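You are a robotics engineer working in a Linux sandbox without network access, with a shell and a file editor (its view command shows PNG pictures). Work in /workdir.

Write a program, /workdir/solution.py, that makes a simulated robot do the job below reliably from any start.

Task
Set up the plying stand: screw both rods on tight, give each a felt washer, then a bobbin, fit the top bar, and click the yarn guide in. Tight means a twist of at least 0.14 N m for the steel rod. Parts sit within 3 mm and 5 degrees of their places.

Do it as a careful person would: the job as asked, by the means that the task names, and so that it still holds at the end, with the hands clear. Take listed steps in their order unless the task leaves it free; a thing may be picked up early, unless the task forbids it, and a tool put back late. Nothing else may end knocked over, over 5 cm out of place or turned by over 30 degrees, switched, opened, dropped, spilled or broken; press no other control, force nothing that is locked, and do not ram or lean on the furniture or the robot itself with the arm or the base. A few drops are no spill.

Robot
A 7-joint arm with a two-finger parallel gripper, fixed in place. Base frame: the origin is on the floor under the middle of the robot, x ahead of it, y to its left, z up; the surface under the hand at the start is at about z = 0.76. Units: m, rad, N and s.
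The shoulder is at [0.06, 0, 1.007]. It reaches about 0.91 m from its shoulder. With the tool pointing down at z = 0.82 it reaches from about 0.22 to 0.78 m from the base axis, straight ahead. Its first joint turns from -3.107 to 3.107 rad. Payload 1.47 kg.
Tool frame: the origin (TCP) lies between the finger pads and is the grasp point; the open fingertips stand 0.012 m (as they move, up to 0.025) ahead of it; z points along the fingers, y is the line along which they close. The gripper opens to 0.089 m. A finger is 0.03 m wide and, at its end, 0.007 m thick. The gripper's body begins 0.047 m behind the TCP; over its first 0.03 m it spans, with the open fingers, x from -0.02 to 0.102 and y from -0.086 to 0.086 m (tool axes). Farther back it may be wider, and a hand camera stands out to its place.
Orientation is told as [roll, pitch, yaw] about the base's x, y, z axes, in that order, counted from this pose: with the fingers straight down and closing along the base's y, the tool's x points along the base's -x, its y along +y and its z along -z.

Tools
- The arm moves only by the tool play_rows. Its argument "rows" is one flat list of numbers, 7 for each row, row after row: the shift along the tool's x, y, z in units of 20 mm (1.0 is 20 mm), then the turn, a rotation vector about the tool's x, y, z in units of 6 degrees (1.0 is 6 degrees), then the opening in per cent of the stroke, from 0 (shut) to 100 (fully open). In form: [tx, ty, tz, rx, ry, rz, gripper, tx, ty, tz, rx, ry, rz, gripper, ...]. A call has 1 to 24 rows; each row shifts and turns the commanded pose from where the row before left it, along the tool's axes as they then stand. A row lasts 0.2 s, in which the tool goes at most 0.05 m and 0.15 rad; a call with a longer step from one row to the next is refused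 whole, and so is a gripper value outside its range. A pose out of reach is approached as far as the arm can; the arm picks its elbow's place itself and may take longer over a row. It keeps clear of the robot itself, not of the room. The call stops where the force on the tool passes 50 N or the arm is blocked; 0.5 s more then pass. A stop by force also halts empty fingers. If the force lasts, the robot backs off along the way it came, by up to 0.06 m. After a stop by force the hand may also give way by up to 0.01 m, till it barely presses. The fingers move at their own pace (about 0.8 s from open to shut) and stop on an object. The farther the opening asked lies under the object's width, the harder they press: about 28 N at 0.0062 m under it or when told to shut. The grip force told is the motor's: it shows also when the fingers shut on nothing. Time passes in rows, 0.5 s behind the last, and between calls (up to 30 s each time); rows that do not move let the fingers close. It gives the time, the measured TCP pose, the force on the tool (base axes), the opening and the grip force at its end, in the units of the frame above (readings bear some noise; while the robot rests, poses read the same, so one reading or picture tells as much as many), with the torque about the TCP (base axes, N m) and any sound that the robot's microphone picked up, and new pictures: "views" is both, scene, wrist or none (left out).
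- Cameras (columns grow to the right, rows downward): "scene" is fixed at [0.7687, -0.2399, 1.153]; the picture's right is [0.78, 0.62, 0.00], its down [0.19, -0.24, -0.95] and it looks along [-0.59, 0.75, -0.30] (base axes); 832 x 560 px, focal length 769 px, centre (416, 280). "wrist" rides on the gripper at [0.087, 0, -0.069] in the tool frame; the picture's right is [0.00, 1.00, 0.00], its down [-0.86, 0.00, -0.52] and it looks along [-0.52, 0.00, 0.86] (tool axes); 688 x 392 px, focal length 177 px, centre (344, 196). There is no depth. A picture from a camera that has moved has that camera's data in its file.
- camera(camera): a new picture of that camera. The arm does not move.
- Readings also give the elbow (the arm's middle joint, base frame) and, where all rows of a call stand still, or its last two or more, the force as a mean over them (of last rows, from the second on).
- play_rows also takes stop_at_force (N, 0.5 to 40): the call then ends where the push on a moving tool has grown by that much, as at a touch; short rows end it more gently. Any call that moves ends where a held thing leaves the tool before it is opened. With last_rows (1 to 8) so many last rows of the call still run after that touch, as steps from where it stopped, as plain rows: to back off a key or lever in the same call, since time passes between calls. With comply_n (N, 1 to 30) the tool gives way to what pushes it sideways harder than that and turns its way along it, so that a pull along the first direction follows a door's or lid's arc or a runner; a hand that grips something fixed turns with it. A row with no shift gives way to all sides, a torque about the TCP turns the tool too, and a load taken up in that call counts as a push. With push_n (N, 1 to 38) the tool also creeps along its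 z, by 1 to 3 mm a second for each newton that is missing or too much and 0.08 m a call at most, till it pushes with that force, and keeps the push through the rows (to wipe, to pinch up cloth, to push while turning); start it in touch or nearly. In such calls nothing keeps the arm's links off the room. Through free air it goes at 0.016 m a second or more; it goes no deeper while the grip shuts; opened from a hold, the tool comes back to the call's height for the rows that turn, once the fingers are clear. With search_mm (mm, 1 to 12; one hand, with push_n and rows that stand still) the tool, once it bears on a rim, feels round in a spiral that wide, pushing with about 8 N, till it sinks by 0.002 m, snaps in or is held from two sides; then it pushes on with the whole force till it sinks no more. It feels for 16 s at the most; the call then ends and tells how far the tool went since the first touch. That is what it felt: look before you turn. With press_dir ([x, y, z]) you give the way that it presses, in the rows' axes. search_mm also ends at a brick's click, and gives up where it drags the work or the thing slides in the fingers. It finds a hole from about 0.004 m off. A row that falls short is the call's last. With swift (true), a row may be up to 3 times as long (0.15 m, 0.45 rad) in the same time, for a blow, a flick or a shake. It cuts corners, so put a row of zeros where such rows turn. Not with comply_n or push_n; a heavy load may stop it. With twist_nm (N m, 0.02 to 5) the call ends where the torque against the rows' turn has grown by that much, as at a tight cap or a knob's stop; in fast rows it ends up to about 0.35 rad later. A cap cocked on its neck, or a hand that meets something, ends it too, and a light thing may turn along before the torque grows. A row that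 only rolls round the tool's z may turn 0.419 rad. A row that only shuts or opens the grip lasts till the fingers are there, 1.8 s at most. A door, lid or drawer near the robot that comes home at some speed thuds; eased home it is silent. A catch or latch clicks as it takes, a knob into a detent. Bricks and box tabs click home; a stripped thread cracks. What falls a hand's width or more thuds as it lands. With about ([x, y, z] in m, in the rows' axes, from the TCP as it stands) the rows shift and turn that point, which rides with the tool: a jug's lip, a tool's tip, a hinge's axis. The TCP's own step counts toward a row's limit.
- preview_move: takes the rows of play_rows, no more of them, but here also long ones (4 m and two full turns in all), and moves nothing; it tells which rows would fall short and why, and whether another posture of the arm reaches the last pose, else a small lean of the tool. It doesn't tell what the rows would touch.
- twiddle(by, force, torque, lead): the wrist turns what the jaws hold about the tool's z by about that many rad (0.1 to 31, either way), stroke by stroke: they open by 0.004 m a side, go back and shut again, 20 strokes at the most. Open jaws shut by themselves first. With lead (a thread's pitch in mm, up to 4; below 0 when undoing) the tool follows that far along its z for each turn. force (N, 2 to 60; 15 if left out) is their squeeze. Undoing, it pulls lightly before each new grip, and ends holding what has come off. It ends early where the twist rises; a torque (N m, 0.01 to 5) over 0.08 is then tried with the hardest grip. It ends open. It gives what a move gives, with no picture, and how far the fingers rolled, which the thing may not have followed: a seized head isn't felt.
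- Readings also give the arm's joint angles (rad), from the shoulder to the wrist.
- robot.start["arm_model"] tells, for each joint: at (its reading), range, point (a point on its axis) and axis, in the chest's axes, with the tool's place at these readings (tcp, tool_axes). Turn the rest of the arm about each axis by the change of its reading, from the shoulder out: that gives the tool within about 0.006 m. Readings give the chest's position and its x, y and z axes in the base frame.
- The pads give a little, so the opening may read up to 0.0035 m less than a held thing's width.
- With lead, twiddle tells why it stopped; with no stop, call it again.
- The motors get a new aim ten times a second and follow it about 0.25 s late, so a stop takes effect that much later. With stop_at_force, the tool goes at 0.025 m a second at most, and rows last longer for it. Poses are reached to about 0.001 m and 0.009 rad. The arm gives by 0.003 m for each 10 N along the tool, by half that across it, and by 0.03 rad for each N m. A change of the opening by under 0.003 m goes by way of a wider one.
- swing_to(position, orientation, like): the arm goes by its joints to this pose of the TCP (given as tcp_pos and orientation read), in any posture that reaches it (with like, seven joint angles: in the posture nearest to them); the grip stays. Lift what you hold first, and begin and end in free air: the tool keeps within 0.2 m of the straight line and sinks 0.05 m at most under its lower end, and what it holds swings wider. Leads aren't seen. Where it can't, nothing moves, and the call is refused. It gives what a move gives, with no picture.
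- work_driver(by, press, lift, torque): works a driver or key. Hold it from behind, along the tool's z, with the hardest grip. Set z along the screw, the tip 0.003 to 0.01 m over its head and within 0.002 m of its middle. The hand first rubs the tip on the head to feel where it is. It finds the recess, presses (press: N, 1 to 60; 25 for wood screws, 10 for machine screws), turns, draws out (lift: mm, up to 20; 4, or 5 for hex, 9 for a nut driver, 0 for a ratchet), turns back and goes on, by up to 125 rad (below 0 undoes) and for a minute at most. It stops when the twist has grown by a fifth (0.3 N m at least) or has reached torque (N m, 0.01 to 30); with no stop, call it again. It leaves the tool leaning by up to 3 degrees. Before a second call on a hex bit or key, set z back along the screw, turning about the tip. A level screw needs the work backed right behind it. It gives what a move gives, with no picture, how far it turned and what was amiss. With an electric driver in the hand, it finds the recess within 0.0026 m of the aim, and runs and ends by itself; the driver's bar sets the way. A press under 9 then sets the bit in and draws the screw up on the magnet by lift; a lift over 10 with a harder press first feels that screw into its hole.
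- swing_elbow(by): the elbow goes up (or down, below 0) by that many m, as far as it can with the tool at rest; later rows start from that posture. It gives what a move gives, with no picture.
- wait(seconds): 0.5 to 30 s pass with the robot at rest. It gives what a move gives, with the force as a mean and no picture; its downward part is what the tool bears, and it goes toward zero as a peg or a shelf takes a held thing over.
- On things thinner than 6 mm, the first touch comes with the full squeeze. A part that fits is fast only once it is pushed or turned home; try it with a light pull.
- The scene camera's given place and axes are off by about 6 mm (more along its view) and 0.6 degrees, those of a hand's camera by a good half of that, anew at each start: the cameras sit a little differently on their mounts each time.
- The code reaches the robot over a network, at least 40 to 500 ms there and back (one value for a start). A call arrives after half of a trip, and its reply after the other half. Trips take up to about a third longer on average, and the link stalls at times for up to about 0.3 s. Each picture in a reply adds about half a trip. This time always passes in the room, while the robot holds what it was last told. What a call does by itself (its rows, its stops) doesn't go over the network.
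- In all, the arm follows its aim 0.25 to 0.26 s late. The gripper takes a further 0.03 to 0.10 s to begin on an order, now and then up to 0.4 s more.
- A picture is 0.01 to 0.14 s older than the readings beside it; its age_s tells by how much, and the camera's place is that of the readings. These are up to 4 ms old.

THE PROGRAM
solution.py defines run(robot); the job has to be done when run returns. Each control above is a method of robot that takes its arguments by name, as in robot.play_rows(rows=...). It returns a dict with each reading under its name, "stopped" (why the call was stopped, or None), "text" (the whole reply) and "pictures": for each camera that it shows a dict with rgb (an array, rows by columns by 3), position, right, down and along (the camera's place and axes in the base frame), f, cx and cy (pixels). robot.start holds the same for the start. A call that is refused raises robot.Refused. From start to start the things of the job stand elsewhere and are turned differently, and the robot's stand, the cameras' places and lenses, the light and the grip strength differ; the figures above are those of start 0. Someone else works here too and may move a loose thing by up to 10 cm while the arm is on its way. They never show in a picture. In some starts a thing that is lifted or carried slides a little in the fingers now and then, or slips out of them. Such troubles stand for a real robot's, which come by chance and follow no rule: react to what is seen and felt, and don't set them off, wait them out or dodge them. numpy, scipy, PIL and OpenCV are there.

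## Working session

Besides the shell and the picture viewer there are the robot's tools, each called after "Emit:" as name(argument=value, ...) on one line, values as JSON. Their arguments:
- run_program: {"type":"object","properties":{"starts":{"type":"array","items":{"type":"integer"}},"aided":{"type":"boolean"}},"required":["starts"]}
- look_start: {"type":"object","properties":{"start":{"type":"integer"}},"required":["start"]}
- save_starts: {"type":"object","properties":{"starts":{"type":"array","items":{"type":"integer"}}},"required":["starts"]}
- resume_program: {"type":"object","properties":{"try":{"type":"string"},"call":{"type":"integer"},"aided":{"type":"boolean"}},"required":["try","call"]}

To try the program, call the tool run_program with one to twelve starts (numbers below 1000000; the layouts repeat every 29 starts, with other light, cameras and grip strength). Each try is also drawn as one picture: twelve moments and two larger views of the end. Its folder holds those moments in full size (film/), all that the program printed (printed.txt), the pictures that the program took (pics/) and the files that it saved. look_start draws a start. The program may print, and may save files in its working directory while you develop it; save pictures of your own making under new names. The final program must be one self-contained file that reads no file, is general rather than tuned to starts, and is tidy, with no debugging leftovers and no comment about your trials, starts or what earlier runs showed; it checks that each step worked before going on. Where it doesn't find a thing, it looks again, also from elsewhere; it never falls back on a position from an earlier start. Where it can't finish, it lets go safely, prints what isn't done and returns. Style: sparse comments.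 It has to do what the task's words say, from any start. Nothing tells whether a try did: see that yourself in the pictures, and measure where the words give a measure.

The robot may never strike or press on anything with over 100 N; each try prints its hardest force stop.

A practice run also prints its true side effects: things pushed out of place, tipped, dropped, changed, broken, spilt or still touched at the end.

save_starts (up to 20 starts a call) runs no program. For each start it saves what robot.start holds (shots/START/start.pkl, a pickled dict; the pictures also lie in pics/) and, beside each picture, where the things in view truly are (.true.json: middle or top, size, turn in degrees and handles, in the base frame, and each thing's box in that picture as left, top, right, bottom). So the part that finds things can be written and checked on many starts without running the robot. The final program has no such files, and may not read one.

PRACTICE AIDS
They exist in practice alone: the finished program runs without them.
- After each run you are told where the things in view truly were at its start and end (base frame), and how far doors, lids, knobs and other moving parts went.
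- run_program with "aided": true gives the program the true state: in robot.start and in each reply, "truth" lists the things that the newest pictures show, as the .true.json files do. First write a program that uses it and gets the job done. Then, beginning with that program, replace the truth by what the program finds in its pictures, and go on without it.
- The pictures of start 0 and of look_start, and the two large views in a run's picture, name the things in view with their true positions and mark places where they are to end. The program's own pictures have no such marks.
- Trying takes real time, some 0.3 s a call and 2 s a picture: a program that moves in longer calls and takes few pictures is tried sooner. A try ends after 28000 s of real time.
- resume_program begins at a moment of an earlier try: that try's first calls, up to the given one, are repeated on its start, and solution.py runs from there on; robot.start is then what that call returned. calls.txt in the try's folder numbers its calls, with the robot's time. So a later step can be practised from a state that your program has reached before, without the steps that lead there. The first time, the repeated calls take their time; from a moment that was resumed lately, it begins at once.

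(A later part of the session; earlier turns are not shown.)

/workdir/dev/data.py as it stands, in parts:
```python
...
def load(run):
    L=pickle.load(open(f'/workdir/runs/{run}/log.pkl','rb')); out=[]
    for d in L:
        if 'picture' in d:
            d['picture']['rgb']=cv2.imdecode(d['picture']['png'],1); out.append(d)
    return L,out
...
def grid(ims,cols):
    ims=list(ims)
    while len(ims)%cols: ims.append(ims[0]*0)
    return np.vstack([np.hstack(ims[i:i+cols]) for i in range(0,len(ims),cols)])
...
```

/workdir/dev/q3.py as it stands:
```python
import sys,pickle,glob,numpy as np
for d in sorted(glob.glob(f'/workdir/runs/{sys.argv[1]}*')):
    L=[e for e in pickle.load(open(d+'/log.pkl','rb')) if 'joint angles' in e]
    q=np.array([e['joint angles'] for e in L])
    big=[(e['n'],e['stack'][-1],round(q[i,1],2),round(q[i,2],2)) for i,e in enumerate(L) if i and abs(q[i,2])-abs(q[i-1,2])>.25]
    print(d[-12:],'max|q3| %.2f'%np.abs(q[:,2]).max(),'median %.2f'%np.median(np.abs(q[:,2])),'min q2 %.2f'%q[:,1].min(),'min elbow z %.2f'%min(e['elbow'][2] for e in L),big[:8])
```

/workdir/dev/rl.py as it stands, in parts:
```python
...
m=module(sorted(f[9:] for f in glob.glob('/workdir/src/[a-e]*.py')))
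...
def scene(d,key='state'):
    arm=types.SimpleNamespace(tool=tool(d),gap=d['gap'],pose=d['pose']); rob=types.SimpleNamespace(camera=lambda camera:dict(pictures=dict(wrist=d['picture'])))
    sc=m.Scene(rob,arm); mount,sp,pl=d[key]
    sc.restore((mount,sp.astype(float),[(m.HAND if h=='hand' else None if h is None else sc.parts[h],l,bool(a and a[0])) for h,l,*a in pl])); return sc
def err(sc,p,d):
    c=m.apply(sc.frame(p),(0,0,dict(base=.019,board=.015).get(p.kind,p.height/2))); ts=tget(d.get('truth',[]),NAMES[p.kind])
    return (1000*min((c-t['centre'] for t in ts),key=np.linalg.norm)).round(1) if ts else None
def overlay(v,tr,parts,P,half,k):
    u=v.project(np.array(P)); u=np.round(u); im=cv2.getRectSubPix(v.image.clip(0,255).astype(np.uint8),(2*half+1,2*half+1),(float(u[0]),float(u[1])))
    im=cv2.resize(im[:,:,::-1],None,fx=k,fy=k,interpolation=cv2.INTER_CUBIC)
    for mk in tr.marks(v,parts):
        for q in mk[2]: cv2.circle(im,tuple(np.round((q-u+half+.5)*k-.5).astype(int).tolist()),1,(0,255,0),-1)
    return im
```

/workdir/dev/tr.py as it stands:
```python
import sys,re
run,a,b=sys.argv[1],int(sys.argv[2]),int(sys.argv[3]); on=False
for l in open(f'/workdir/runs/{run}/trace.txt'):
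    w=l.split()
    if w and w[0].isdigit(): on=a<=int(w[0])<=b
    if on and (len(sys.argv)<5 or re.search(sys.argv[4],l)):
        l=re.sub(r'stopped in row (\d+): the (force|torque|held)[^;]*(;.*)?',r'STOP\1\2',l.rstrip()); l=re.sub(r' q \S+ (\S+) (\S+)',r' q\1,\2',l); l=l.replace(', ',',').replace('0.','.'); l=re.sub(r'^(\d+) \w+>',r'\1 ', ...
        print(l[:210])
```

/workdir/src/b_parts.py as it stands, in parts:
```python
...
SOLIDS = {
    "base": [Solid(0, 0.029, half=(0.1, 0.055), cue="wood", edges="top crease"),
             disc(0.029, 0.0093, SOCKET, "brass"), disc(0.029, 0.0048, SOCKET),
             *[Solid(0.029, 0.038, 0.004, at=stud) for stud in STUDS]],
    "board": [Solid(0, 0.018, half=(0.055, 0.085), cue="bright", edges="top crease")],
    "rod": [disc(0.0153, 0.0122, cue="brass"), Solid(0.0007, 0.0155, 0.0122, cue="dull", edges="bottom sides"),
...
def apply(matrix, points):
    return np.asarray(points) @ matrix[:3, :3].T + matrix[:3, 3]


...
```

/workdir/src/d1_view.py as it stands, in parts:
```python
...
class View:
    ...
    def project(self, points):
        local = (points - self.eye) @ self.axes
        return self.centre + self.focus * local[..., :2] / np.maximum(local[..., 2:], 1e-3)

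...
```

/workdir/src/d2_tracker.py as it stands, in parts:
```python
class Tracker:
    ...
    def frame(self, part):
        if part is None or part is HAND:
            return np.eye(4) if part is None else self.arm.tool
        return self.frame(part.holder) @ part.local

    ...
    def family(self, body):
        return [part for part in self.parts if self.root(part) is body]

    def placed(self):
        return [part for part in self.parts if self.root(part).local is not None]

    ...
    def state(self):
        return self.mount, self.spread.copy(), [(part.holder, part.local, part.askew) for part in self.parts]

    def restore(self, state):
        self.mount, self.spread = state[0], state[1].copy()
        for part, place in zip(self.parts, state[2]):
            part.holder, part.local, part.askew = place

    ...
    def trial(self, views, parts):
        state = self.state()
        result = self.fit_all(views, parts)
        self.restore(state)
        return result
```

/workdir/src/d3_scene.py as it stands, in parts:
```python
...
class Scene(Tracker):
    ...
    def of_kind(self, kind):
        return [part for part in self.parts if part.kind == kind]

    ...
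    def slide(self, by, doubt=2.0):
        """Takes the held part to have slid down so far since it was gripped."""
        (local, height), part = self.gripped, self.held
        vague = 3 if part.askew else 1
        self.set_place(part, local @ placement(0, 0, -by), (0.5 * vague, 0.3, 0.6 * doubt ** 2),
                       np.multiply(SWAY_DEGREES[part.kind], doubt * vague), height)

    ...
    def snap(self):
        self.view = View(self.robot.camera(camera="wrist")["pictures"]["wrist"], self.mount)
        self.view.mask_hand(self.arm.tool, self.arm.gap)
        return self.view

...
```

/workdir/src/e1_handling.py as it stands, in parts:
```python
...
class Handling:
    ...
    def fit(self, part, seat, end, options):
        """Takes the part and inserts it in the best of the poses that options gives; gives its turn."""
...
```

Emit:
run_program(starts=[132,143,145,146,147,148,149,150,151,152,153,154], aided=true)

```text
start 132: the program ran to its end; ended at 636 s after 385 calls; force stops 0; side effects: none; picture: runs/023_start132/film.png
truly, at the start (base frame, m): plying stand base middle [0.498, 0.377, 0.779], turned -108.0 degrees; felt washer middle [0.611, 0.258, 0.789], turned -52.0 degrees; plying bobbin middle [0.192, 0.576, 0.81], turned -131.0 degrees; felt washer middle [0.653, 0.204, 0.789], turned -52.0 degrees; plying bobbin middle [0.375, 0.526, 0.81], turned 148.0 degrees; top bar middle [0.282, 0.358, 0.767], turned -44.0 degrees; steel rod middle [0.661, 0.291, 0.856], turned -52.0 degrees; steel rod middle [0.698, 0.244, 0.856], turned -52.0 degrees; yarn guide middle [0.584, 0.194, 0.81], turned -52.0 degrees
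truly, at the end (base frame, m): plying stand base middle [0.498, 0.377, 0.779], turned -108.0 degrees; plying bobbin middle [0.499, 0.325, 0.861], turned -46.0 degrees; plying bobbin middle [0.529, 0.42, 0.861], turned -74.0 degrees; top bar middle [0.514, 0.371, 0.931], turned 72.0 degrees; steel rod middle [0.529, 0.42, 0.867], turned 155.0 degrees; steel rod middle [0.498, 0.325, 0.867], turned 109.0 degrees; yarn guide middle [0.464, 0.388, 0.821], turned 72.0 degrees; parts board middle [0.632, 0.231, 0.775], turned -52.0 degrees
truly, parts that move: ball winder crank turns from 0 (shut) to 360 (open) degrees: 0 at the start, 0 to 0 on the way, 0 at the end; ball winder chuck turns from 0 (shut) to 360 (open) degrees: 0 at the start, 0 to 0 on the way, 0 at the end; ball winder guide arm turns from 0 (shut) to 75 (open) degrees: 0 at the start, 0 to 0 on the way, 0 at the end
The plying stand is set up.

start 143: the program ran to its end; ended at 879 s after 405 calls; force stops 0; side effects: none; picture: runs/023_start143/film.png
truly, at the start (base frame, m): plying stand base middle [0.456, 0.519, 0.779], turned 25.0 degrees; felt washer middle [0.596, 0.291, 0.789], turned -52.0 degrees; plying bobbin middle [0.262, 0.612, 0.81], turned -59.0 degrees; felt washer middle [0.639, 0.237, 0.789], turned -52.0 degrees; plying bobbin middle [0.568, 0.42, 0.81], turned -173.0 degrees; top bar middle [0.231, 0.537, 0.767], turned -49.0 degrees; steel rod middle [0.645, 0.325, 0.856], turned -52.0 degrees; steel rod middle [0.683, 0.278, 0.856], turned -52.0 degrees; yarn guide middle [0.57, 0.227, 0.81], turned -52.0 degrees
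truly, at the end (base frame, m): plying stand base middle [0.456, 0.519, 0.779], turned 25.0 degrees; plying bobbin middle [0.404, 0.512, 0.861], turned 123.0 degrees; plying bobbin middle [0.494, 0.554, 0.861], turned 108.0 degrees; top bar middle [0.448, 0.533, 0.931], turned -155.0 degrees; steel rod middle [0.494, 0.555, 0.867], turned 100.0 degrees; steel rod middle [0.404, 0.512, 0.867], turned 142.0 degrees; yarn guide middle [0.471, 0.486, 0.821], turned -155.0 degrees; parts board middle [0.617, 0.264, 0.775], turned -52.0 degrees
truly, parts that move: ball winder crank turns from 0 (shut) to 360 (open) degrees: 0 at the start, 0 to 0 on the way, 0 at the end; ball winder chuck turns from 0 (shut) to 360 (open) degrees: 0 at the start, 0 to 0 on the way, 0 at the end; ball winder guide arm turns from 0 (shut) to 75 (open) degrees: 0 at the start, 0 to 0 on the way, 0 at the end
Trouble with a bobbin: the bobbin slipped out of the fingers.
The plying stand is set up.

start 145: the program ran to its end; ended at 704 s after 374 calls; force stops 0; side effects: none; picture: runs/023_start145/film.png
truly, at the start (base frame, m): plying stand base middle [0.309, 0.428, 0.779], turned 140.0 degrees; felt washer middle [0.522, 0.374, 0.789], turned -62.0 degrees; plying bobbin middle [0.373, 0.239, 0.81], turned -178.0 degrees; felt washer middle [0.554, 0.313, 0.789], turned -62.0 degrees; plying bobbin middle [0.486, 0.592, 0.81], turned -112.0 degrees; top bar middle [0.225, 0.605, 0.767], turned -135.0 degrees; steel rod middle [0.577, 0.398, 0.856], turned -62.0 degrees; steel rod middle [0.605, 0.345, 0.856], turned -62.0 degrees; yarn guide middle [0.485, 0.315, 0.81], turned -62.0 degrees
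truly, at the end (base frame, m): plying stand base middle [0.309, 0.428, 0.779], turned 140.0 degrees; plying bobbin middle [0.337, 0.384, 0.861], turned -149.0 degrees; plying bobbin middle [0.261, 0.448, 0.861], turned 140.0 degrees; top bar middle [0.3, 0.416, 0.931], turned -40.0 degrees; steel rod middle [0.26, 0.448, 0.867], turned 53.0 degrees; steel rod middle [0.337, 0.384, 0.867], turned 15.0 degrees; yarn guide middle [0.332, 0.456, 0.821], turned -39.0 degrees; parts board middle [0.538, 0.343, 0.775], turned -62.0 degrees; ball winder crank middle [0.728, 0.347, 0.823], turned to 0.0 degrees (shut 0.0, open 360.0)
truly, parts that move: ball winder crank turns from 0 (shut) to 360 (open) degrees: 0 at the start, 0 to 0 on the way, 0 at the end; ball winder chuck turns from 0 (shut) to 360 (open) degrees: 0 at the start, 0 to 0 on the way, 0 at the end; ball winder guide arm turns from 0 (shut) to 75 (open) degrees: 0 at the start, 0 to 0 on the way, 0 at the end
Trouble with a bobbin: the bobbin slipped out of the fingers.
Trouble with the top bar: the bar slipped out of the fingers.
The plying stand is set up.

start 146: the program ran to its end; ended at 526 s after 317 calls; force stops 0; side effects: none; picture: runs/023_start146/film.png
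truly, at the start (base frame, m): plying stand base middle [0.352, 0.306, 0.779], turned 126.0 degrees; felt washer middle [0.519, 0.227, 0.789], turned -50.0 degrees; plying bobbin middle [0.483, 0.403, 0.81], turned -9.0 degrees; felt washer middle [0.564, 0.174, 0.789], turned -50.0 degrees; plying bobbin middle [0.27, 0.464, 0.81], turned -12.0 degrees; top bar middle [0.367, 0.573, 0.767], turned 125.0 degrees; steel rod middle [0.568, 0.262, 0.856], turned -50.0 degrees; steel rod middle [0.607, 0.217, 0.856], turned -50.0 degrees; yarn guide middle [0.496, 0.162, 0.81], turned -50.0 degrees; parts board middle [0.542, 0.201, 0.775], turned -50.0 degrees; ball winder crank middle [0.693, 0.311, 0.823], turned to 0.0 degrees (shut 0.0, open 360.0); ball winder chuck middle [0.748, 0.468, 0.811], turned to 0.0 degrees (shut 0.0, open 360.0)
truly, at the end (base frame, m): plying stand base middle [0.349, 0.303, 0.779], turned 127.0 degrees; plying bobbin middle [0.367, 0.254, 0.861], turned 4.0 degrees; plying bobbin middle [0.307, 0.334, 0.861], turned -24.0 degrees; top bar middle [0.336, 0.294, 0.931], turned 127.0 degrees; steel rod middle [0.366, 0.254, 0.867], turned -5.0 degrees; steel rod middle [0.307, 0.334, 0.867], turned 15.0 degrees; yarn guide middle [0.378, 0.325, 0.821], turned -53.0 degrees; parts board middle [0.541, 0.2, 0.775], turned -50.0 degrees; ball winder crank middle [0.693, 0.311, 0.823], turned to 0.0 degrees (shut 0.0, open 360.0)
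truly, parts that move: ball winder crank turns from 0 (shut) to 360 (open) degrees: 0 at the start, 0 to 0 on the way, 0 at the end; ball winder chuck turns from 0 (shut) to 360 (open) degrees: 0 at the start, 0 to 0 on the way, 0 at the end; ball winder guide arm turns from 0 (shut) to 75 (open) degrees: 0 at the start, 0 to 0 on the way, 0 at the end
The plying stand is set up.

start 147: the program ran to its end; ended at 635 s after 335 calls; force stops 0; side effects: none; picture: runs/023_start147/film.png
truly, at the start (base frame, m): plying stand base middle [0.335, 0.431, 0.779], turned -32.0 degrees; felt washer middle [0.457, 0.31, 0.789], turned -50.0 degrees; plying bobbin middle [0.361, 0.656, 0.81], turned 22.0 degrees; felt washer middle [0.502, 0.258, 0.789], turned -50.0 degrees; plying bobbin middle [0.412, 0.574, 0.81], turned 135.0 degrees; top bar middle [0.159, 0.582, 0.767], turned 103.0 degrees; steel rod middle [0.506, 0.346, 0.856], turned -50.0 degrees; steel rod middle [0.545, 0.3, 0.856], turned -50.0 degrees; yarn guide middle [0.433, 0.245, 0.81], turned -50.0 degrees; parts board middle [0.479, 0.284, 0.775], turned -50.0 degrees
truly, at the end (base frame, m): plying stand base middle [0.334, 0.43, 0.779], turned -31.0 degrees; plying bobbin middle [0.3, 0.47, 0.861], turned -41.0 degrees; plying bobbin middle [0.385, 0.418, 0.861], turned -171.0 degrees; top bar middle [0.343, 0.443, 0.931], turned -32.0 degrees; steel rod middle [0.385, 0.417, 0.867], turned 167.0 degrees; steel rod middle [0.299, 0.469, 0.867], turned 122.0 degrees; yarn guide middle [0.315, 0.399, 0.821], turned -32.0 degrees; parts board middle [0.479, 0.284, 0.775], turned -50.0 degrees; ball winder crank middle [0.657, 0.417, 0.823], turned to 0.0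 degrees (shut 0.0, open 360.0)
truly, parts that move: ball winder crank turns from 0 (shut) to 360 (open) degrees: 0 at the start, 0 to 0 on the way, 0 at the end; ball winder chuck turns from 0 (shut) to 360 (open) degrees: 0 at the start, 0 to 0 on the way, 0 at the end; ball winder guide arm turns from 0 (shut) to 75 (open) degrees: 0 at the start, 0 to 0 on the way, 0 at the end
The plying stand is set up.

start 148: the program ran to its end; ended at 885 s after 438 calls; force stops 0; side effects: none; picture: runs/023_start148/film.png
truly, at the start (base frame, m): plying stand base middle [0.489, 0.523, 0.779], turned 58.0 degrees; felt washer middle [0.542, 0.38, 0.789], turned -39.0 degrees; plying bobbin middle [0.194, 0.586, 0.81], turned -77.0 degrees; felt washer middle [0.595, 0.337, 0.789], turned -39.0 degrees; plying bobbin middle [0.301, 0.52, 0.81], turned 160.0 degrees; top bar middle [0.226, 0.804, 0.767], turned 56.0 degrees; steel rod middle [0.583, 0.424, 0.856], turned -39.0 degrees; steel rod middle [0.629, 0.386, 0.856], turned -39.0 degrees; yarn guide middle [0.53, 0.312, 0.81], turned -39.0 degrees; parts board middle [0.568, 0.359, 0.775], turned -39.0 degrees
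truly, at the end (base frame, m): plying stand base middle [0.488, 0.522, 0.779], turned 58.0 degrees; plying bobbin middle [0.449, 0.488, 0.861], turned 170.0 degrees; plying bobbin middle [0.501, 0.573, 0.861], turned -118.0 degrees; top bar middle [0.474, 0.531, 0.931], turned 58.0 degrees; steel rod middle [0.501, 0.573, 0.867], turned 74.0 degrees; steel rod middle [0.448, 0.488, 0.867], turned 122.0 degrees; yarn guide middle [0.518, 0.503, 0.821], turned -108.0 degrees; parts board middle [0.568, 0.358, 0.775], turned -39.0 degrees
truly, parts that move: ball winder crank turns from 0 (shut) to 360 (open) degrees: 0 at the start, 0 to 0 on the way, 0 at the end; ball winder chuck turns from 0 (shut) to 360 (open) degrees: 0 at the start, 0 to 0 on the way, 0 at the end; ball winder guide arm turns from 0 (shut) to 75 (open) degrees: 0 at the start, 0 to 0 on the way, 0 at the end
Trouble with a bobbin: the bobbin has been moved.
The plying stand is set up.

start 149: the program ran to its end; ended at 782 s after 410 calls; force stops 0; side effects: none; picture: runs/023_start149/film.png
truly, at the start (base frame, m): plying stand base middle [0.435, 0.301, 0.779], turned 175.0 degrees; felt washer middle [0.597, 0.218, 0.789], turned -44.0 degrees; plying bobbin middle [0.334, 0.429, 0.81], turned 137.0 degrees; felt washer middle [0.647, 0.171, 0.789], turned -44.0 degrees; plying bobbin middle [0.469, 0.534, 0.81], turned -127.0 degrees; top bar middle [0.233, 0.589, 0.767], turned -149.0 degrees; steel rod middle [0.642, 0.259, 0.856], turned -44.0 degrees; steel rod middle [0.685, 0.217, 0.856], turned -44.0 degrees; yarn guide middle [0.58, 0.151, 0.81], turned -44.0 degrees; parts board middle [0.622, 0.195, 0.775], turned -44.0 degrees; ball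 winder crank middle [0.763, 0.311, 0.823], turned to 0.0 degrees (shut 0.0, open 360.0)
truly, at the end (base frame, m): plying stand base middle [0.434, 0.3, 0.779], turned 175.0 degrees; plying bobbin middle [0.482, 0.279, 0.861], turned 7.0 degrees; plying bobbin middle [0.383, 0.288, 0.861], turned -59.0 degrees; top bar middle [0.432, 0.284, 0.931], turned 175.0 degrees; steel rod middle [0.482, 0.279, 0.867], turned -11.0 degrees; steel rod middle [0.383, 0.288, 0.867], turned 80.0 degrees; yarn guide middle [0.437, 0.336, 0.821], turned -5.0 degrees; parts board middle [0.622, 0.195, 0.775], turned -44.0 degrees; ball winder crank middle [0.763, 0.311, 0.823], turned to 0.0 degrees (shut 0.0, open 360.0)
truly, parts that move: ball winder crank turns from 0 (shut) to 360 (open) degrees: 0 at the start, 0 to 0 on the way, 0 at the end; ball winder chuck turns from 0 (shut) to 360 (open) degrees: 0 at the start, 0 to 0 on the way, 0 at the end; ball winder guide arm turns from 0 (shut) to 75 (open) degrees: 0 at the start, 0 to 0 on the way, 0 at the end
Trouble with a bobbin: the bobbin has been moved.
Trouble with the top bar: the bar slipped out of the fingers.
The plying stand is set up.

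start 150: the program ran to its end; ended at 774 s after 433 calls; force stops 0; side effects: none; picture: runs/023_start150/film.png
truly, at the start (base frame, m): plying stand base middle [0.427, 0.444, 0.779], turned 121.0 degrees; felt washer middle [0.471, 0.276, 0.789], turned -47.0 degrees; plying bobbin middle [0.187, 0.69, 0.81], turned 6.0 degrees; felt washer middle [0.518, 0.225, 0.789], turned -47.0 degrees; plying bobbin middle [0.297, 0.574, 0.81], turned -78.0 degrees; top bar middle [0.259, 0.416, 0.767], turned 112.0 degrees; steel rod middle [0.518, 0.313, 0.856], turned -47.0 degrees; steel rod middle [0.559, 0.269, 0.856], turned -47.0 degrees; yarn guide middle [0.451, 0.209, 0.81], turned -47.0 degrees; parts board middle [0.494, 0.25, 0.775], turned -47.0 degrees
truly, at the end (base frame, m): plying stand base middle [0.426, 0.443, 0.779], turned 121.0 degrees; felt washer middle [0.386, 0.477, 0.808], turned -21.0 degrees; plying bobbin middle [0.437, 0.391, 0.861], turned 70.0 degrees; plying bobbin middle [0.387, 0.477, 0.861], turned -91.0 degrees; top bar middle [0.412, 0.435, 0.931], turned -59.0 degrees; steel rod middle [0.387, 0.478, 0.867], turned -156.0 degrees; steel rod middle [0.438, 0.392, 0.867], turned -159.0 degrees; yarn guide middle [0.457, 0.461, 0.821], turned -60.0 degrees; parts board middle [0.494, 0.25, 0.775], turned -47.0 degrees
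truly, parts that move: ball winder crank turns from 0 (shut) to 360 (open) degrees: 0 at the start, 0 to 0 on the way, 0 at the end; ball winder chuck turns from 0 (shut) to 360 (open) degrees: 0 at the start, 0 to 0 on the way, 0 at the end; ball winder guide arm turns from 0 (shut) to 75 (open) degrees: 0 at the start, 0 to 0 on the way, 0 at the end
The plying stand is set up.

start 151: the program ran to its end; ended at 640 s after 390 calls; force stops 0; side effects: none; picture: runs/023_start151/film.png
truly, at the start (base frame, m): plying stand base middle [0.504, 0.504, 0.779], turned 130.0 degrees; felt washer middle [0.612, 0.345, 0.789], turned -29.0 degrees; plying bobbin middle [0.394, 0.405, 0.81], turned -134.0 degrees; felt washer middle [0.672, 0.311, 0.789], turned -29.0 degrees; plying bobbin middle [0.325, 0.646, 0.81], turned 95.0 degrees; top bar middle [0.286, 0.518, 0.767], turned 135.0 degrees; steel rod middle [0.645, 0.395, 0.856], turned -29.0 degrees; steel rod middle [0.698, 0.365, 0.856], turned -29.0 degrees; yarn guide middle [0.613, 0.275, 0.81], turned -29.0 degrees
truly, at the end (base frame, m): plying stand base middle [0.504, 0.504, 0.779], turned 130.0 degrees; felt washer middle [0.524, 0.454, 0.808], turned 74.0 degrees; plying bobbin middle [0.524, 0.455, 0.861], turned 145.0 degrees; felt washer middle [0.46, 0.532, 0.808], turned 18.0 degrees; plying bobbin middle [0.46, 0.532, 0.861], turned 90.0 degrees; top bar middle [0.492, 0.493, 0.931], turned -50.0 degrees; steel rod middle [0.524, 0.455, 0.867], turned 138.0 degrees; steel rod middle [0.459, 0.532, 0.867], turned 95.0 degrees; yarn guide middle [0.531, 0.527, 0.821], turned -35.0 degrees; parts board middle [0.642, 0.328, 0.775], turned -29.0 degrees
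truly, parts that move: ball winder crank turns from 0 (shut) to 360 (open) degrees: 0 at the start, 0 to 0 on the way, 0 at the end; ball winder chuck turns from 0 (shut) to 360 (open) degrees: 0 at the start, 0 to 0 on the way, 0 at the end; ball winder guide arm turns from 0 (shut) to 75 (open) degrees: 0 at the start, 0 to 0 on the way, 0 at the end
The plying stand is set up.

start 152: the program ran to its end; ended at 572 s after 334 calls; force stops 0; side effects: none; picture: runs/023_start152/film.png
truly, at the start (base frame, m): plying stand base middle [0.405, 0.324, 0.779], turned 142.0 degrees; felt washer middle [0.551, 0.179, 0.789], turned -39.0 degrees; plying bobbin middle [0.252, 0.409, 0.81], turned 14.0 degrees; felt washer middle [0.605, 0.136, 0.789], turned -39.0 degrees; plying bobbin middle [0.289, 0.577, 0.81], turned -7.0 degrees; top bar middle [0.447, 0.519, 0.767], turned 168.0 degrees; steel rod middle [0.592, 0.223, 0.856], turned -39.0 degrees; steel rod middle [0.639, 0.186, 0.856], turned -39.0 degrees; yarn guide middle [0.541, 0.111, 0.81], turned -39.0 degrees; parts board middle [0.578, 0.158, 0.775], turned -39.0 degrees; ball winder crank middle [0.728, 0.276, 0.823], turned to 0.0 degrees (shut 0.0, open 360.0); ball winder core middle [0.474, 0.644, 0.807], turned -45.0 degrees; ball winder core middle [0.573, 0.63, 0.807], turned -45.0 degrees; ball winder chuck middle [0.783, 0.433, 0.811], turned to 0.0 degrees (shut 0.0, open 360.0)
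truly, at the end (base frame, m): plying stand base middle [0.405, 0.324, 0.779], turned 142.0 degrees; plying bobbin middle [0.355, 0.341, 0.861], turned 161.0 degrees; plying bobbin middle [0.435, 0.28, 0.861], turned 110.0 degrees; top bar middle [0.394, 0.311, 0.931], turned 143.0 degrees; steel rod middle [0.355, 0.341, 0.867], turned 41.0 degrees; steel rod middle [0.434, 0.28, 0.867], turned -143.0 degrees; yarn guide middle [0.427, 0.352, 0.821], turned -37.0 degrees; parts board middle [0.578, 0.157, 0.775], turned -39.0 degrees; ball winder crank middle [0.728, 0.276, 0.823], turned to 0.0 degrees (shut 0.0, open 360.0); ball winder core middle [0.474, 0.644, 0.807], turned -45.0 degrees
truly, parts that move: ball winder crank turns from 0 (shut) to 360 (open) degrees: 0 at the start, 0 to 0 on the way, 0 at the end; ball winder chuck turns from 0 (shut) to 360 (open) degrees: 0 at the start, 0 to 0 on the way, 0 at the end; ball winder guide arm turns from 0 (shut) to 75 (open) degrees: 0 at the start, 0 to 0 on the way, 0 at the end
The plying stand is set up.

start 153: the program ran to its end; ended at 631 s after 323 calls; force stops 0; side effects: none; picture: runs/023_start153/film.png
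truly, at the start (base frame, m): plying stand base middle [0.349, 0.378, 0.779], turned -42.0 degrees; felt washer middle [0.48, 0.259, 0.789], turned -64.0 degrees; plying bobbin middle [0.243, 0.326, 0.81], turned 36.0 degrees; felt washer middle [0.51, 0.197, 0.789], turned -64.0 degrees; plying bobbin middle [0.402, 0.533, 0.81], turned -26.0 degrees; top bar middle [0.102, 0.548, 0.767], turned -166.0 degrees; steel rod middle [0.536, 0.282, 0.856], turned -64.0 degrees; steel rod middle [0.562, 0.228, 0.856], turned -64.0 degrees; yarn guide middle [0.441, 0.202, 0.81], turned -64.0 degrees; parts board middle [0.495, 0.228, 0.775], turned -64.0 degrees; ball winder crank middle [0.657, 0.347, 0.823], turned to 0.0 degrees (shut 0.0, open 360.0)
truly, at the end (base frame, m): plying stand base middle [0.349, 0.377, 0.779], turned -42.0 degrees; felt washer middle [0.398, 0.355, 0.808], turned -40.0 degrees; plying bobbin middle [0.397, 0.354, 0.861], turned 152.0 degrees; felt washer middle [0.323, 0.421, 0.808], turned 107.0 degrees; plying bobbin middle [0.402, 0.533, 0.81], turned -26.0 degrees; top bar middle [0.102, 0.548, 0.767], turned -166.0 degrees; steel rod middle [0.323, 0.422, 0.867], turned 107.0 degrees; steel rod middle [0.397, 0.355, 0.867], turned 153.0 degrees; yarn guide middle [0.441, 0.202, 0.81], turned -64.0 degrees; parts board middle [0.495, 0.228, 0.775], turned -64.0 degrees; ball winder crank middle [0.657, 0.347, 0.823], turned to 0.0 degrees (shut 0.0, open 360.0)
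truly, parts that move: ball winder crank turns from 0 (shut) to 360 (open) degrees: 0 at the start, 0 to 0 on the way, 0 at the end; ball winder chuck turns from 0 (shut) to 360 (open) degrees: 0 at the start, 0 to 0 on the way, 0 at the end; ball winder guide arm turns from 0 (shut) to 75 (open) degrees: 0 at the start, 0 to 0 on the way, 0 at the end
Trouble with a bobbin: no way to take the bobbin to its place.
Trouble with a bobbin: no way to take the bobbin to its place.
Trouble with a bobbin: no way to take the bobbin to its place.
Trouble with a bobbin: no way to take the bobbin to its place.
Trouble with a bobbin: no way to take the bobbin to its place.
Trouble with a bobbin: no way to take the bobbin to its place.
Trouble with a bobbin: no way to take the bobbin to its place.
Trouble with a bobbin: no way to take the bobbin to its place.
Trouble with a bobbin: no way to take the bobbin to its place.
Not done: a bobbin, the top bar, the yarn guide

start 154: the program ran to its end; ended at 963 s after 741 calls; force stops 0; side effects: none; picture: runs/023_start154/film.png
truly, at the start (base frame, m): plying stand base middle [0.389, 0.458, 0.779], turned 28.0 degrees; felt washer middle [0.504, 0.204, 0.789], turned -51.0 degrees; plying bobbin middle [0.204, 0.393, 0.81], turned 92.0 degrees; felt washer middle [0.548, 0.151, 0.789], turned -51.0 degrees; plying bobbin middle [0.319, 0.281, 0.81], turned 7.0 degrees; top bar middle [0.131, 0.545, 0.767], turned -42.0 degrees; steel rod middle [0.553, 0.239, 0.856], turned -51.0 degrees; steel rod middle [0.591, 0.192, 0.856], turned -51.0 degrees; yarn guide middle [0.479, 0.14, 0.81], turned -51.0 degrees; parts board middle [0.526, 0.178, 0.775], turned -51.0 degrees
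truly, at the end (base frame, m): plying stand base middle [0.388, 0.457, 0.779], turned 28.0 degrees; felt washer middle [0.426, 0.495, 0.808], turned 62.0 degrees; plying bobbin middle [0.336, 0.447, 0.861], turned -95.0 degrees; felt washer middle [0.337, 0.448, 0.808], turned 155.0 degrees; plying bobbin middle [0.425, 0.496, 0.861], turned 74.0 degrees; top bar middle [0.38, 0.472, 0.931], turned 28.0 degrees; steel rod middle [0.425, 0.495, 0.867], turned -177.0 degrees; steel rod middle [0.337, 0.448, 0.867], turned -159.0 degrees; yarn guide middle [0.437, 0.104, 0.775], turned -33.0 degrees; parts board middle [0.526, 0.178, 0.775], turned -51.0 degrees; ball winder crank middle [0.693, 0.311, 0.823], turned to 0.0 degrees (shut 0.0, open 360.0)
truly, parts that move: ball winder crank turns from 0 (shut) to 360 (open) degrees: 0 at the start, 0 to 0 on the way, 0 at the end; ball winder chuck turns from 0 (shut) to 360 (open) degrees: 0 at the start, 0 to 0 on the way, 0 at the end; ball winder guide arm turns from 0 (shut) to 75 (open) degrees: 0 at the start, 0 to 0 on the way, 0 at the end
Trouble with the yarn guide: the guide does not go on.
Trouble with the yarn guide: the guide does not go on.
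Trouble with the yarn guide: the guide does not go on.
Trouble with the yarn guide: the guide does not go on.
Trouble with the yarn guide: the guide does not go on.
Trouble with the yarn guide: the guide does not go on.
Trouble with the yarn guide: the guide does not go on.
Trouble with the yarn guide: the guide does not go on.
Trouble with the yarn guide: the guide does not go on.
Not done: the yarn guide
```

```bash
cd /workdir && python3 dev/q3.py 023 | cut -c1-75; n=$(grep -n "fit_guide" runs/023_start154/trace.txt | head -1); grep -n "##.*Trouble" runs/023_start154/trace.txt | head -3; python3 - <<'E'
import pickle
L=pickle.load(open('/workdir/runs/023_start154/log.pkl','rb'))
print([e['n'] for e in L if 'fit_guide' in e['stack']][:1])
E
```

```text
023_start132 max|q3| 0.76 median 0.24 min q2 -0.30 min elbow z 1.15 [(1, 's
023_start143 max|q3| 0.63 median 0.24 min q2 -0.31 min elbow z 1.11 [(18, '
023_start145 max|q3| 0.84 median 0.35 min q2 -0.35 min elbow z 1.16 [(17, '
023_start146 max|q3| 1.03 median 0.23 min q2 -0.30 min elbow z 1.17 [(29, '
023_start147 max|q3| 0.83 median 0.21 min q2 -0.30 min elbow z 1.17 [(32, '
023_start148 max|q3| 0.86 median 0.24 min q2 -0.35 min elbow z 1.06 [(33, '
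023_start149 max|q3| 1.55 median 0.27 min q2 -0.65 min elbow z 1.13 [(37, '
023_start150 max|q3| 0.69 median 0.22 min q2 -0.31 min elbow z 1.17 [(38, '
023_start151 max|q3| 0.59 median 0.22 min q2 -0.30 min elbow z 1.12 [(17, '
023_start152 max|q3| 1.22 median 0.35 min q2 -0.31 min elbow z 1.16 [(110, 
023_start153 max|q3| 1.43 median 0.27 min q2 -0.62 min elbow z 1.17 [(32, '
023_start154 max|q3| 1.02 median 0.28 min q2 -0.49 min elbow z 1.16 [(44, '
470:   ## Trouble with the yarn guide: the guide does not go on.
519:   ## Trouble with the yarn guide: the guide does not go on.
568:   ## Trouble with the yarn guide: the guide does not go on.
[357]
```

```bash
cd /workdir && python3 dev/tr.py 023_start154 357 392 | cut -c1-170
```

```text
357 reach_round>travel t563 [.3804,.4719,1.0065] [.0,.002,-2.649] F [.1,.2,-.2] -.02 gap .0361 q1.51,.576
358 reach_round>travel t566 [.4767,.1379,.9062] [.002,-.176,-2.459] F [-.1,-.9,.1] .0 gap .0309 q2.087,-.288
359 settle>swing t567 [.4775,.1377,.9083] [.004,-.175,-2.459] F [.3,.3,-.3] .01 gap .0311 q2.082,-.288
360 reach_round>look camera
   ##    guide .85 [ .2 -.7  .3]
361 settle>swing t568 [.4775,.1378,.9083] [.004,-.175,-2.459] F [-.1,.2,-.6] -.02 gap .0311 q2.082,-.288
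362 descend>shift t571 [.4769,.138,.8508] [.002,-.176,-2.459] F [.7,.1,.3] -.03 gap .031 q2.154,-.262
363 reach_round>look camera
   ##    guide .82 [ .  -.6  .3]
364 shut>grip t572 [.477,.1381,.8512] [.002,-.175,-2.459] F [-.6,.6,1.2] .01 gap .0191 q2.154,-.264
365 pick>shift t574 [.4759,.1377,.8805] [.004,-.175,-2.459] F [.6,-.2,-1.0] -.01 gap .0191 q2.126,-.276
366 pick>look camera
   ##    guideH .82 [.1 .  .5] moved [.2 .2 .1]
367 present>travel t576 [.4774,.1371,1.0641] [.002,-.176,-2.459] F [.0,-.4,-.3] .02 gap .0191 q1.731,-.326
368 present>travel t581 [.4037,.4275,.9149] [-.004,-.18,2.066] F [-.1,-1.0,.6] .02 gap .0191 q1.885,1.861
369 settle>swing t581 [.4046,.428,.9106] [.0,-.178,2.068] F [1.0,.1,.6] -.02 gap .0191 q1.883,1.861
370 present>look camera
   ##    base .61 [ .2  .1 -. ] guideH .77 [-.5 -.4 -. ] moved [.4 .3 .6]
371 settle>swing t583 [.4046,.428,.9106] [.0,-.178,2.068] F [.5,.5,.5] .0 gap .0191 q1.883,1.861
372 descend>shift t584 [.4046,.4282,.8849] [.0,-.178,2.068] F [.6,.5,.2] -.02 gap .0191 q1.913,1.855
373 present>shift t585 [.4046,.4283,.8848] [.0,-.178,2.068] F [.3,.2,.2] .0 gap .0191 q1.913,1.855
374 present>look camera
   ##    base .55 [ .5 -.4 -. ] guideH .75 [-.5  .5 -2.9] moved [-.7 -.4  2.2]
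375 settle>swing t587 [.4044,.4274,.8819] [-.003,-.166,2.068] F [.0,-.4,.1] .03 gap .0191 q1.918,1.868
376 descend>shift t588 [.4036,.4265,.8759] [-.003,-.168,2.068] F [.3,.2,.2] -.03 gap .0191 q1.93,1.866 STOP3force
377 descend>shift t589 [.4037,.4266,.8759] [-.002,-.168,2.068] F [.9,-.9,.9] -.04 gap .0191 q1.93,1.866 STOP2force
378 present>shift t590 [.4036,.4265,.8871] [-.003,-.166,2.068] F [-.2,.1,.2] .03 gap .0191 q1.918,1.866
379 present>look camera
   ##    base .59 [ .5 -.8 -. ] guideH .78 [-.6  .8 -3.3] moved [.6 1.2 .6]
380 settle>swing t592 [.4046,.4263,.8828] [-.018,-.173,2.071] F [.2,-.8,.3] -.01 gap .0191 q1.939,1.857
381 descend>shift t593 [.404,.4273,.8758] [-.019,-.173,2.072] F [-.5,.6,.2] -.04 gap .0191 q1.946,1.859 STOP3force
382 descend>shift t594 [.4039,.427,.8758] [-.017,-.173,2.07] F [-1.2,.5,.4] -.03 gap .0191 q1.946,1.859 STOP2force
383 present>shift t595 [.4038,.4267,.8873] [-.019,-.173,2.072] F [1.0,.0,.5] .01 gap .0191 q1.936,1.859
384 present>look camera
   ##    base .57 [ .4 -.5 -. ] guideH .77 [-1.   .5 -3. ] moved [ .1  .2 -.1]
385 settle>swing t597 [.4051,.4277,.8829] [-.018,-.173,2.072] F [.0,.0,.4] .03 gap .0191 q1.932,1.859
386 descend>shift t598 [.4044,.427,.8758] [-.018,-.173,2.072] F [-.2,.1,1.9] .02 gap .0191 q1.944,1.857 STOP3force
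387 descend>shift t599 [.4052,.4274,.8759] [-.019,-.173,2.072] F [.1,-.6,-.3] .01 gap .0191 q1.941,1.857 STOP2force
388 present>shift t600 [.4049,.4271,.8868] [-.017,-.173,2.072] F [.3,.5,-.2] .02 gap .0191 q1.93,1.859
389 present>look camera
   ##    base .54 [ .4 -.2 -. ] guideH .76 [-1.   .9 -3.3] moved [-.  -.  -.2]
390 settle>swing t602 [.4034,.4261,.8819] [-.017,-.173,2.072] F [-.6,-1.1,-.2] .0 gap .0191 q1.944,1.857
391 descend>shift t603 [.4044,.4269,.8762] [-.017,-.173,2.072] F [.4,-.2,.2] .02 gap .0191 q1.946,1.857 STOP3force
392 descend>shift t604 [.4039,.4267,.8762] [-.019,-.173,2.072] F [.7,-.1,1.3] -.02 gap .0191 q1.948,1.857 STOP2force
```

```bash
cd /workdir && cat dev/ov.py dev/data.py; cat > /tmp/o.py <<'E'
import sys; sys.path[:0]=['/workdir/dev']
from rl import *
run=sys.argv[1]; L,P=load(run); ims=[]
for d in P:
    if str(d['n']) in sys.argv[2:]:
        sc=scene(d,'after'); v=sc.snap(); h=sc.held
        c=m.apply(sc.frame(h),(0,0,.02))
        ims+= [overlay(v,sc,sc.family(sc.base)+[h],c,45,5), cv2.resize(cv2.getRectSubPix(v.image.clip(0,255).astype(np.uint8),(91,91),tuple(np.round(v.project(c)).tolist()))[:,:,::-1],None,fx=5,fy=5,interpolation=cv2.INTER_CUBIC)]
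cv2.imwrite('/workdir/v/ov.png',grid(ims,4))
E
python3 /tmp/o.py 023_start154 370 374 379 389
```

```text
"""ov.py run:n[:half] ... : overlays of the estimate after those looks, round the held part (or the TCP)."""
import sys; sys.path[:0]=['/workdir/dev']
from rl import *
ims=[]
for a in sys.argv[1:]:
    run,n,*h=a.split(':'); L,P=load(run); d=[d for d in P if d['n']==int(n)][0]; sc=scene(d,'after' if 'after' in d else 'state'); v=sc.snap(); p=sc.held
    half=int(h[0]) if h else 50
    c=m.apply(sc.frame(p),(0,0,min(p.height/2,.04) if p.kind!='rod' else .01)) if p else d['pose'][:3]
    im=cv2.resize(overlay(v,sc,sc.placed(),c,half,200/half),(400,400)); cv2.putText(im,a[-16:],(4,16),0,.5,(0,255,255),1); ims.append(im)
cv2.imwrite('/workdir/v/ov.png',grid(ims,min(3,len(ims))))
import pickle,numpy as np,cv2,glob
def load(run):
    L=pickle.load(open(f'/workdir/runs/{run}/log.pkl','rb')); out=[]
    for d in L:
        if 'picture' in d:
            d['picture']['rgb']=cv2.imdecode(d['picture']['png'],1); out.append(d)
    return L,out
def proj(p,P):
    Q=np.asarray(P)-p['position']; z=Q@p['along']; return np.stack([p['cx']+p['f']*(Q@p['right'])/z,p['cy']+p['f']*(Q@p['down'])/z],-1)
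def crop(p,P,half,k):
    u,v=proj(p,P); im=cv2.getRectSubPix(p['rgb'],(2*half[0],2*half[1]),(float(u),float(v)))
    return cv2.resize(im[:,:,::-1],None,fx=k,fy=k,interpolation=cv2.INTER_CUBIC)
def grid(ims,cols):
    ims=list(ims)
    while len(ims)%cols: ims.append(ims[0]*0)
    return np.vstack([np.hstack(ims[i:i+cols]) for i in range(0,len(ims),cols)])
def tget(T,n): return [t for t in T if t['name']==n]
```

View /workdir/v/ov.png

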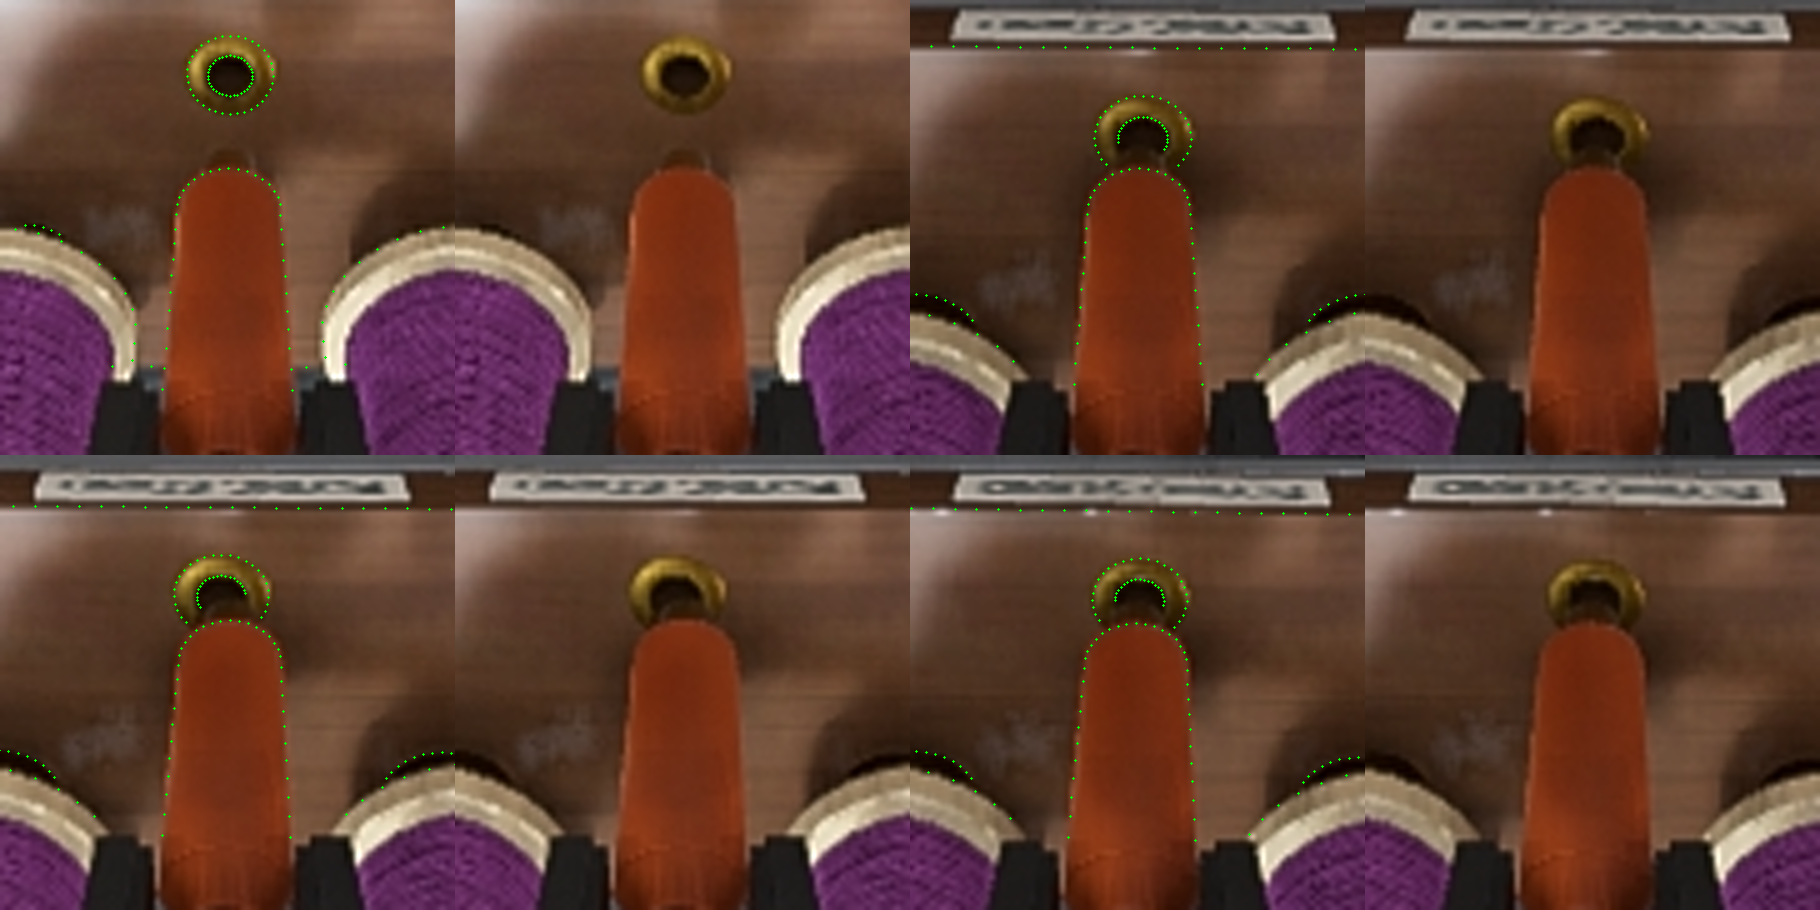

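```bash
cd /workdir && cat > /tmp/o2.py <<'E'
import sys; sys.path[:0]=['/workdir/dev']
from rl import *
L,P=load('023_start154'); ims=[]
for d in P:
    if d['n'] in (366,370,374):
        sc=scene(d); v=sc.snap(); h=sc.held; 
        if d['n']==366: g=h.local.copy()
        sc.gripped=(g,.0815)
        print(d['n'],'as is',np.round(sc.trial([v],[h]),2),'base',np.round(sc.trial([v],sc.family(sc.base)),2),'mount',(sc.mount*1000).round(1),[ (p.kind,(1000*p.local[:3,3]).round(1)) for p in sc.of_kind('bobbin')])
        st=sc.state()
        for by in np.arange(0,.013,.004):
            sc.slide(by); r=sc.fit(v,[h]); print('   ',by,np.round(r,2),err(sc,h,d)); sc.restore(st)
        if d['n']>366:
            sc=scene(d,'after'); v=sc.snap(); ims.append(overlay(v,sc,sc.placed(),m.apply(sc.frame(sc.held),(0,0,.02)),140,3))
cv2.imwrite('/workdir/v/ov.png',grid(ims,2))
E
OMP_NUM_THREADS=1 python3 /tmp/o2.py
```

```text
366 as is [ 0.82 31.43  0.41] base [0.38 7.   0.17] mount [ 0.2  0.8  3.1  5.4  4.  -0.5] [('bobbin', array([50.9, 16.5, 51.2])), ('bobbin', array([-50.8,  15.4,  51.1]))]
    0.0 [ 0.82 31.4   0.34] [-0.  -0.   0.3]
    0.004 [ 0.83 31.22  1.82] [-0.4 -0.4 -0.9]
    0.008 [ 0.83 31.01  7.02] [-0.9 -0.8 -2.2]
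    0.012 [ 0.65 30.48  5.21] [-0.8 -0.7 -7.2]
370 as is [ 0.76 31.37  2.29] base [  0.68 208.92   4.33] mount [ 0.2  0.8  3.1  5.4  4.1 -0.5] [('bobbin', array([50.9, 16.5, 51.2])), ('bobbin', array([-50.8,  15.4,  51.1]))]
    0.0 [ 0.77 31.34  2.07] [-0.6 -0.4 -0.3]
    0.004 [ 0.76 31.16  2.44] [-0.9  0.1 -1.6]
    0.008 [ 0.76 30.95  6.56] [-1.1  0.6 -2.8]
    0.012 [ 0.76 30.7  14.37] [-1.4  1.1 -4.1]
374 as is [ 0.74 31.36  2.68] base [  0.63 184.08   5.58] mount [ 0.2  0.8  3.1  5.4  4.1 -0.5] [('bobbin', array([50.9, 16.5, 51.3])), ('bobbin', array([-50.7,  15.6,  51.3]))]
    0.0 [ 0.75 31.31  0.65] [-0.3  0.  -1.7]
    0.004 [ 0.75 31.13  0.42] [-0.5  0.5 -2.9]
    0.008 [ 0.75 30.92  3.89] [-0.8  1.  -4.2]
    0.012 [ 0.75 30.68 11.05] [-1.1  1.5 -5.4]
```

View /workdir/v/ov.png

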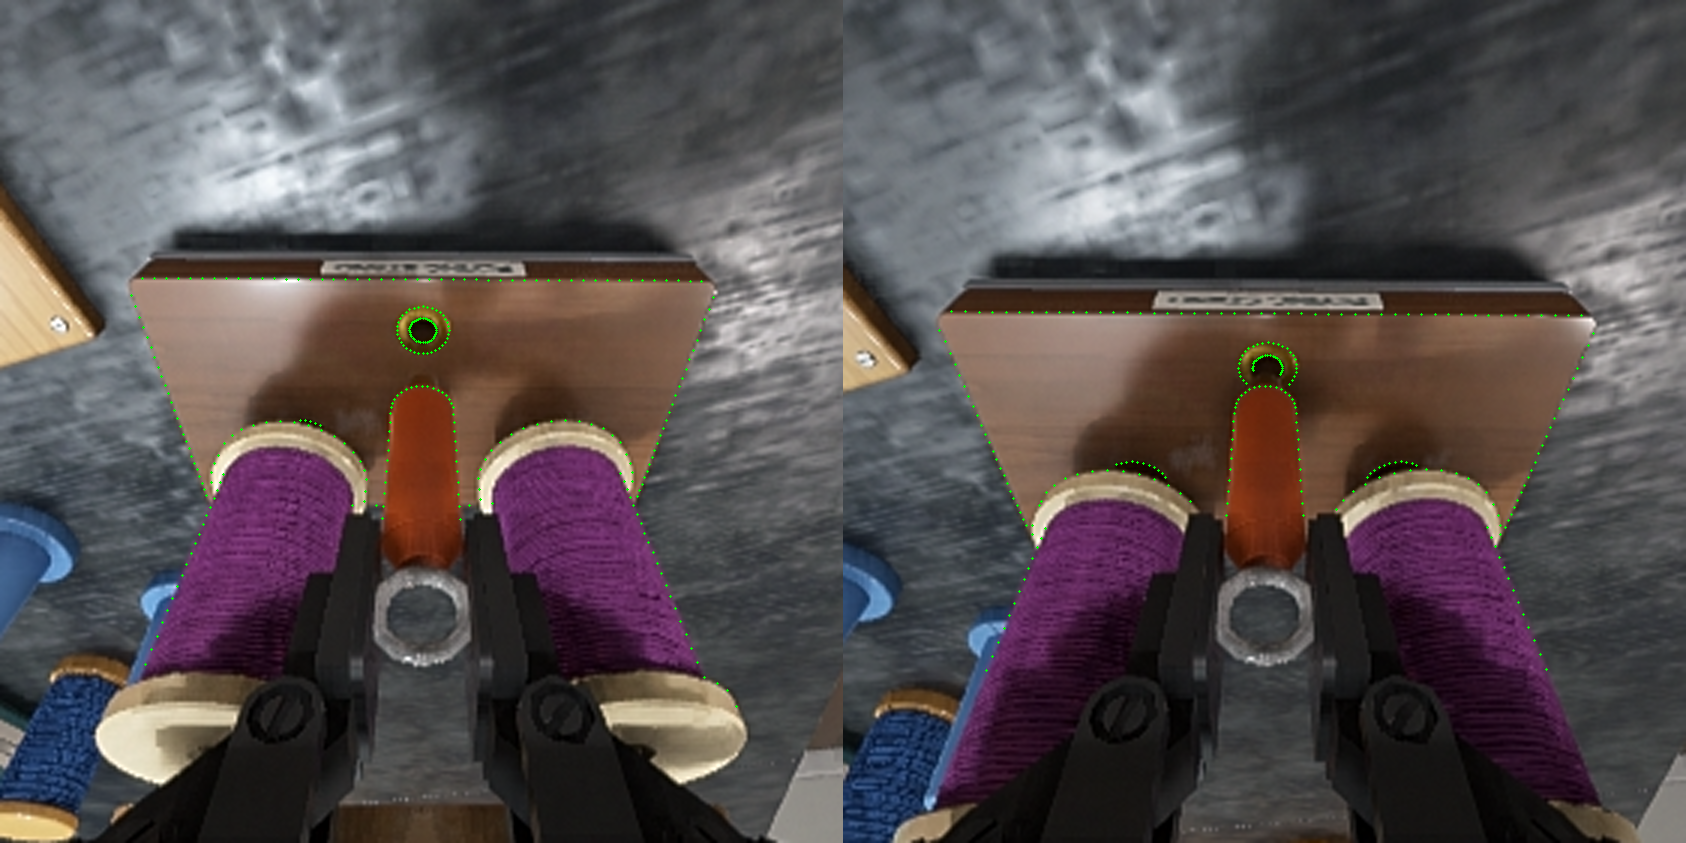

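```bash
cd /workdir && cat > /tmp/o3.py <<'E'
import sys; sys.path[:0]=['/workdir/dev']
from rl import *
ims=[]
m.SOLIDS['guide'][0].edges='top bottom sides'; m.SOLIDS['guide']=m.SOLIDS['guide'][:2]
for run in sorted(glob.glob('/workdir/runs/023*'))[:12]:
    L,P=load(run[14:])
    ds=[d for d in P if 'fit_guide' in d['stack'] and 'after' in d]
    for d in ds[1:3]:
        sc=scene(d,'after'); v=sc.snap(); h=sc.of_kind('guide')[0]
        ims.append(overlay(v,sc,[h],m.apply(sc.frame(h),(0,0,.062)),30,4))
cv2.imwrite('/workdir/v/ov.png',grid(ims[:18],6))
E
OMP_NUM_THREADS=1 python3 /tmp/o3.py
```

```text
(no output)
```

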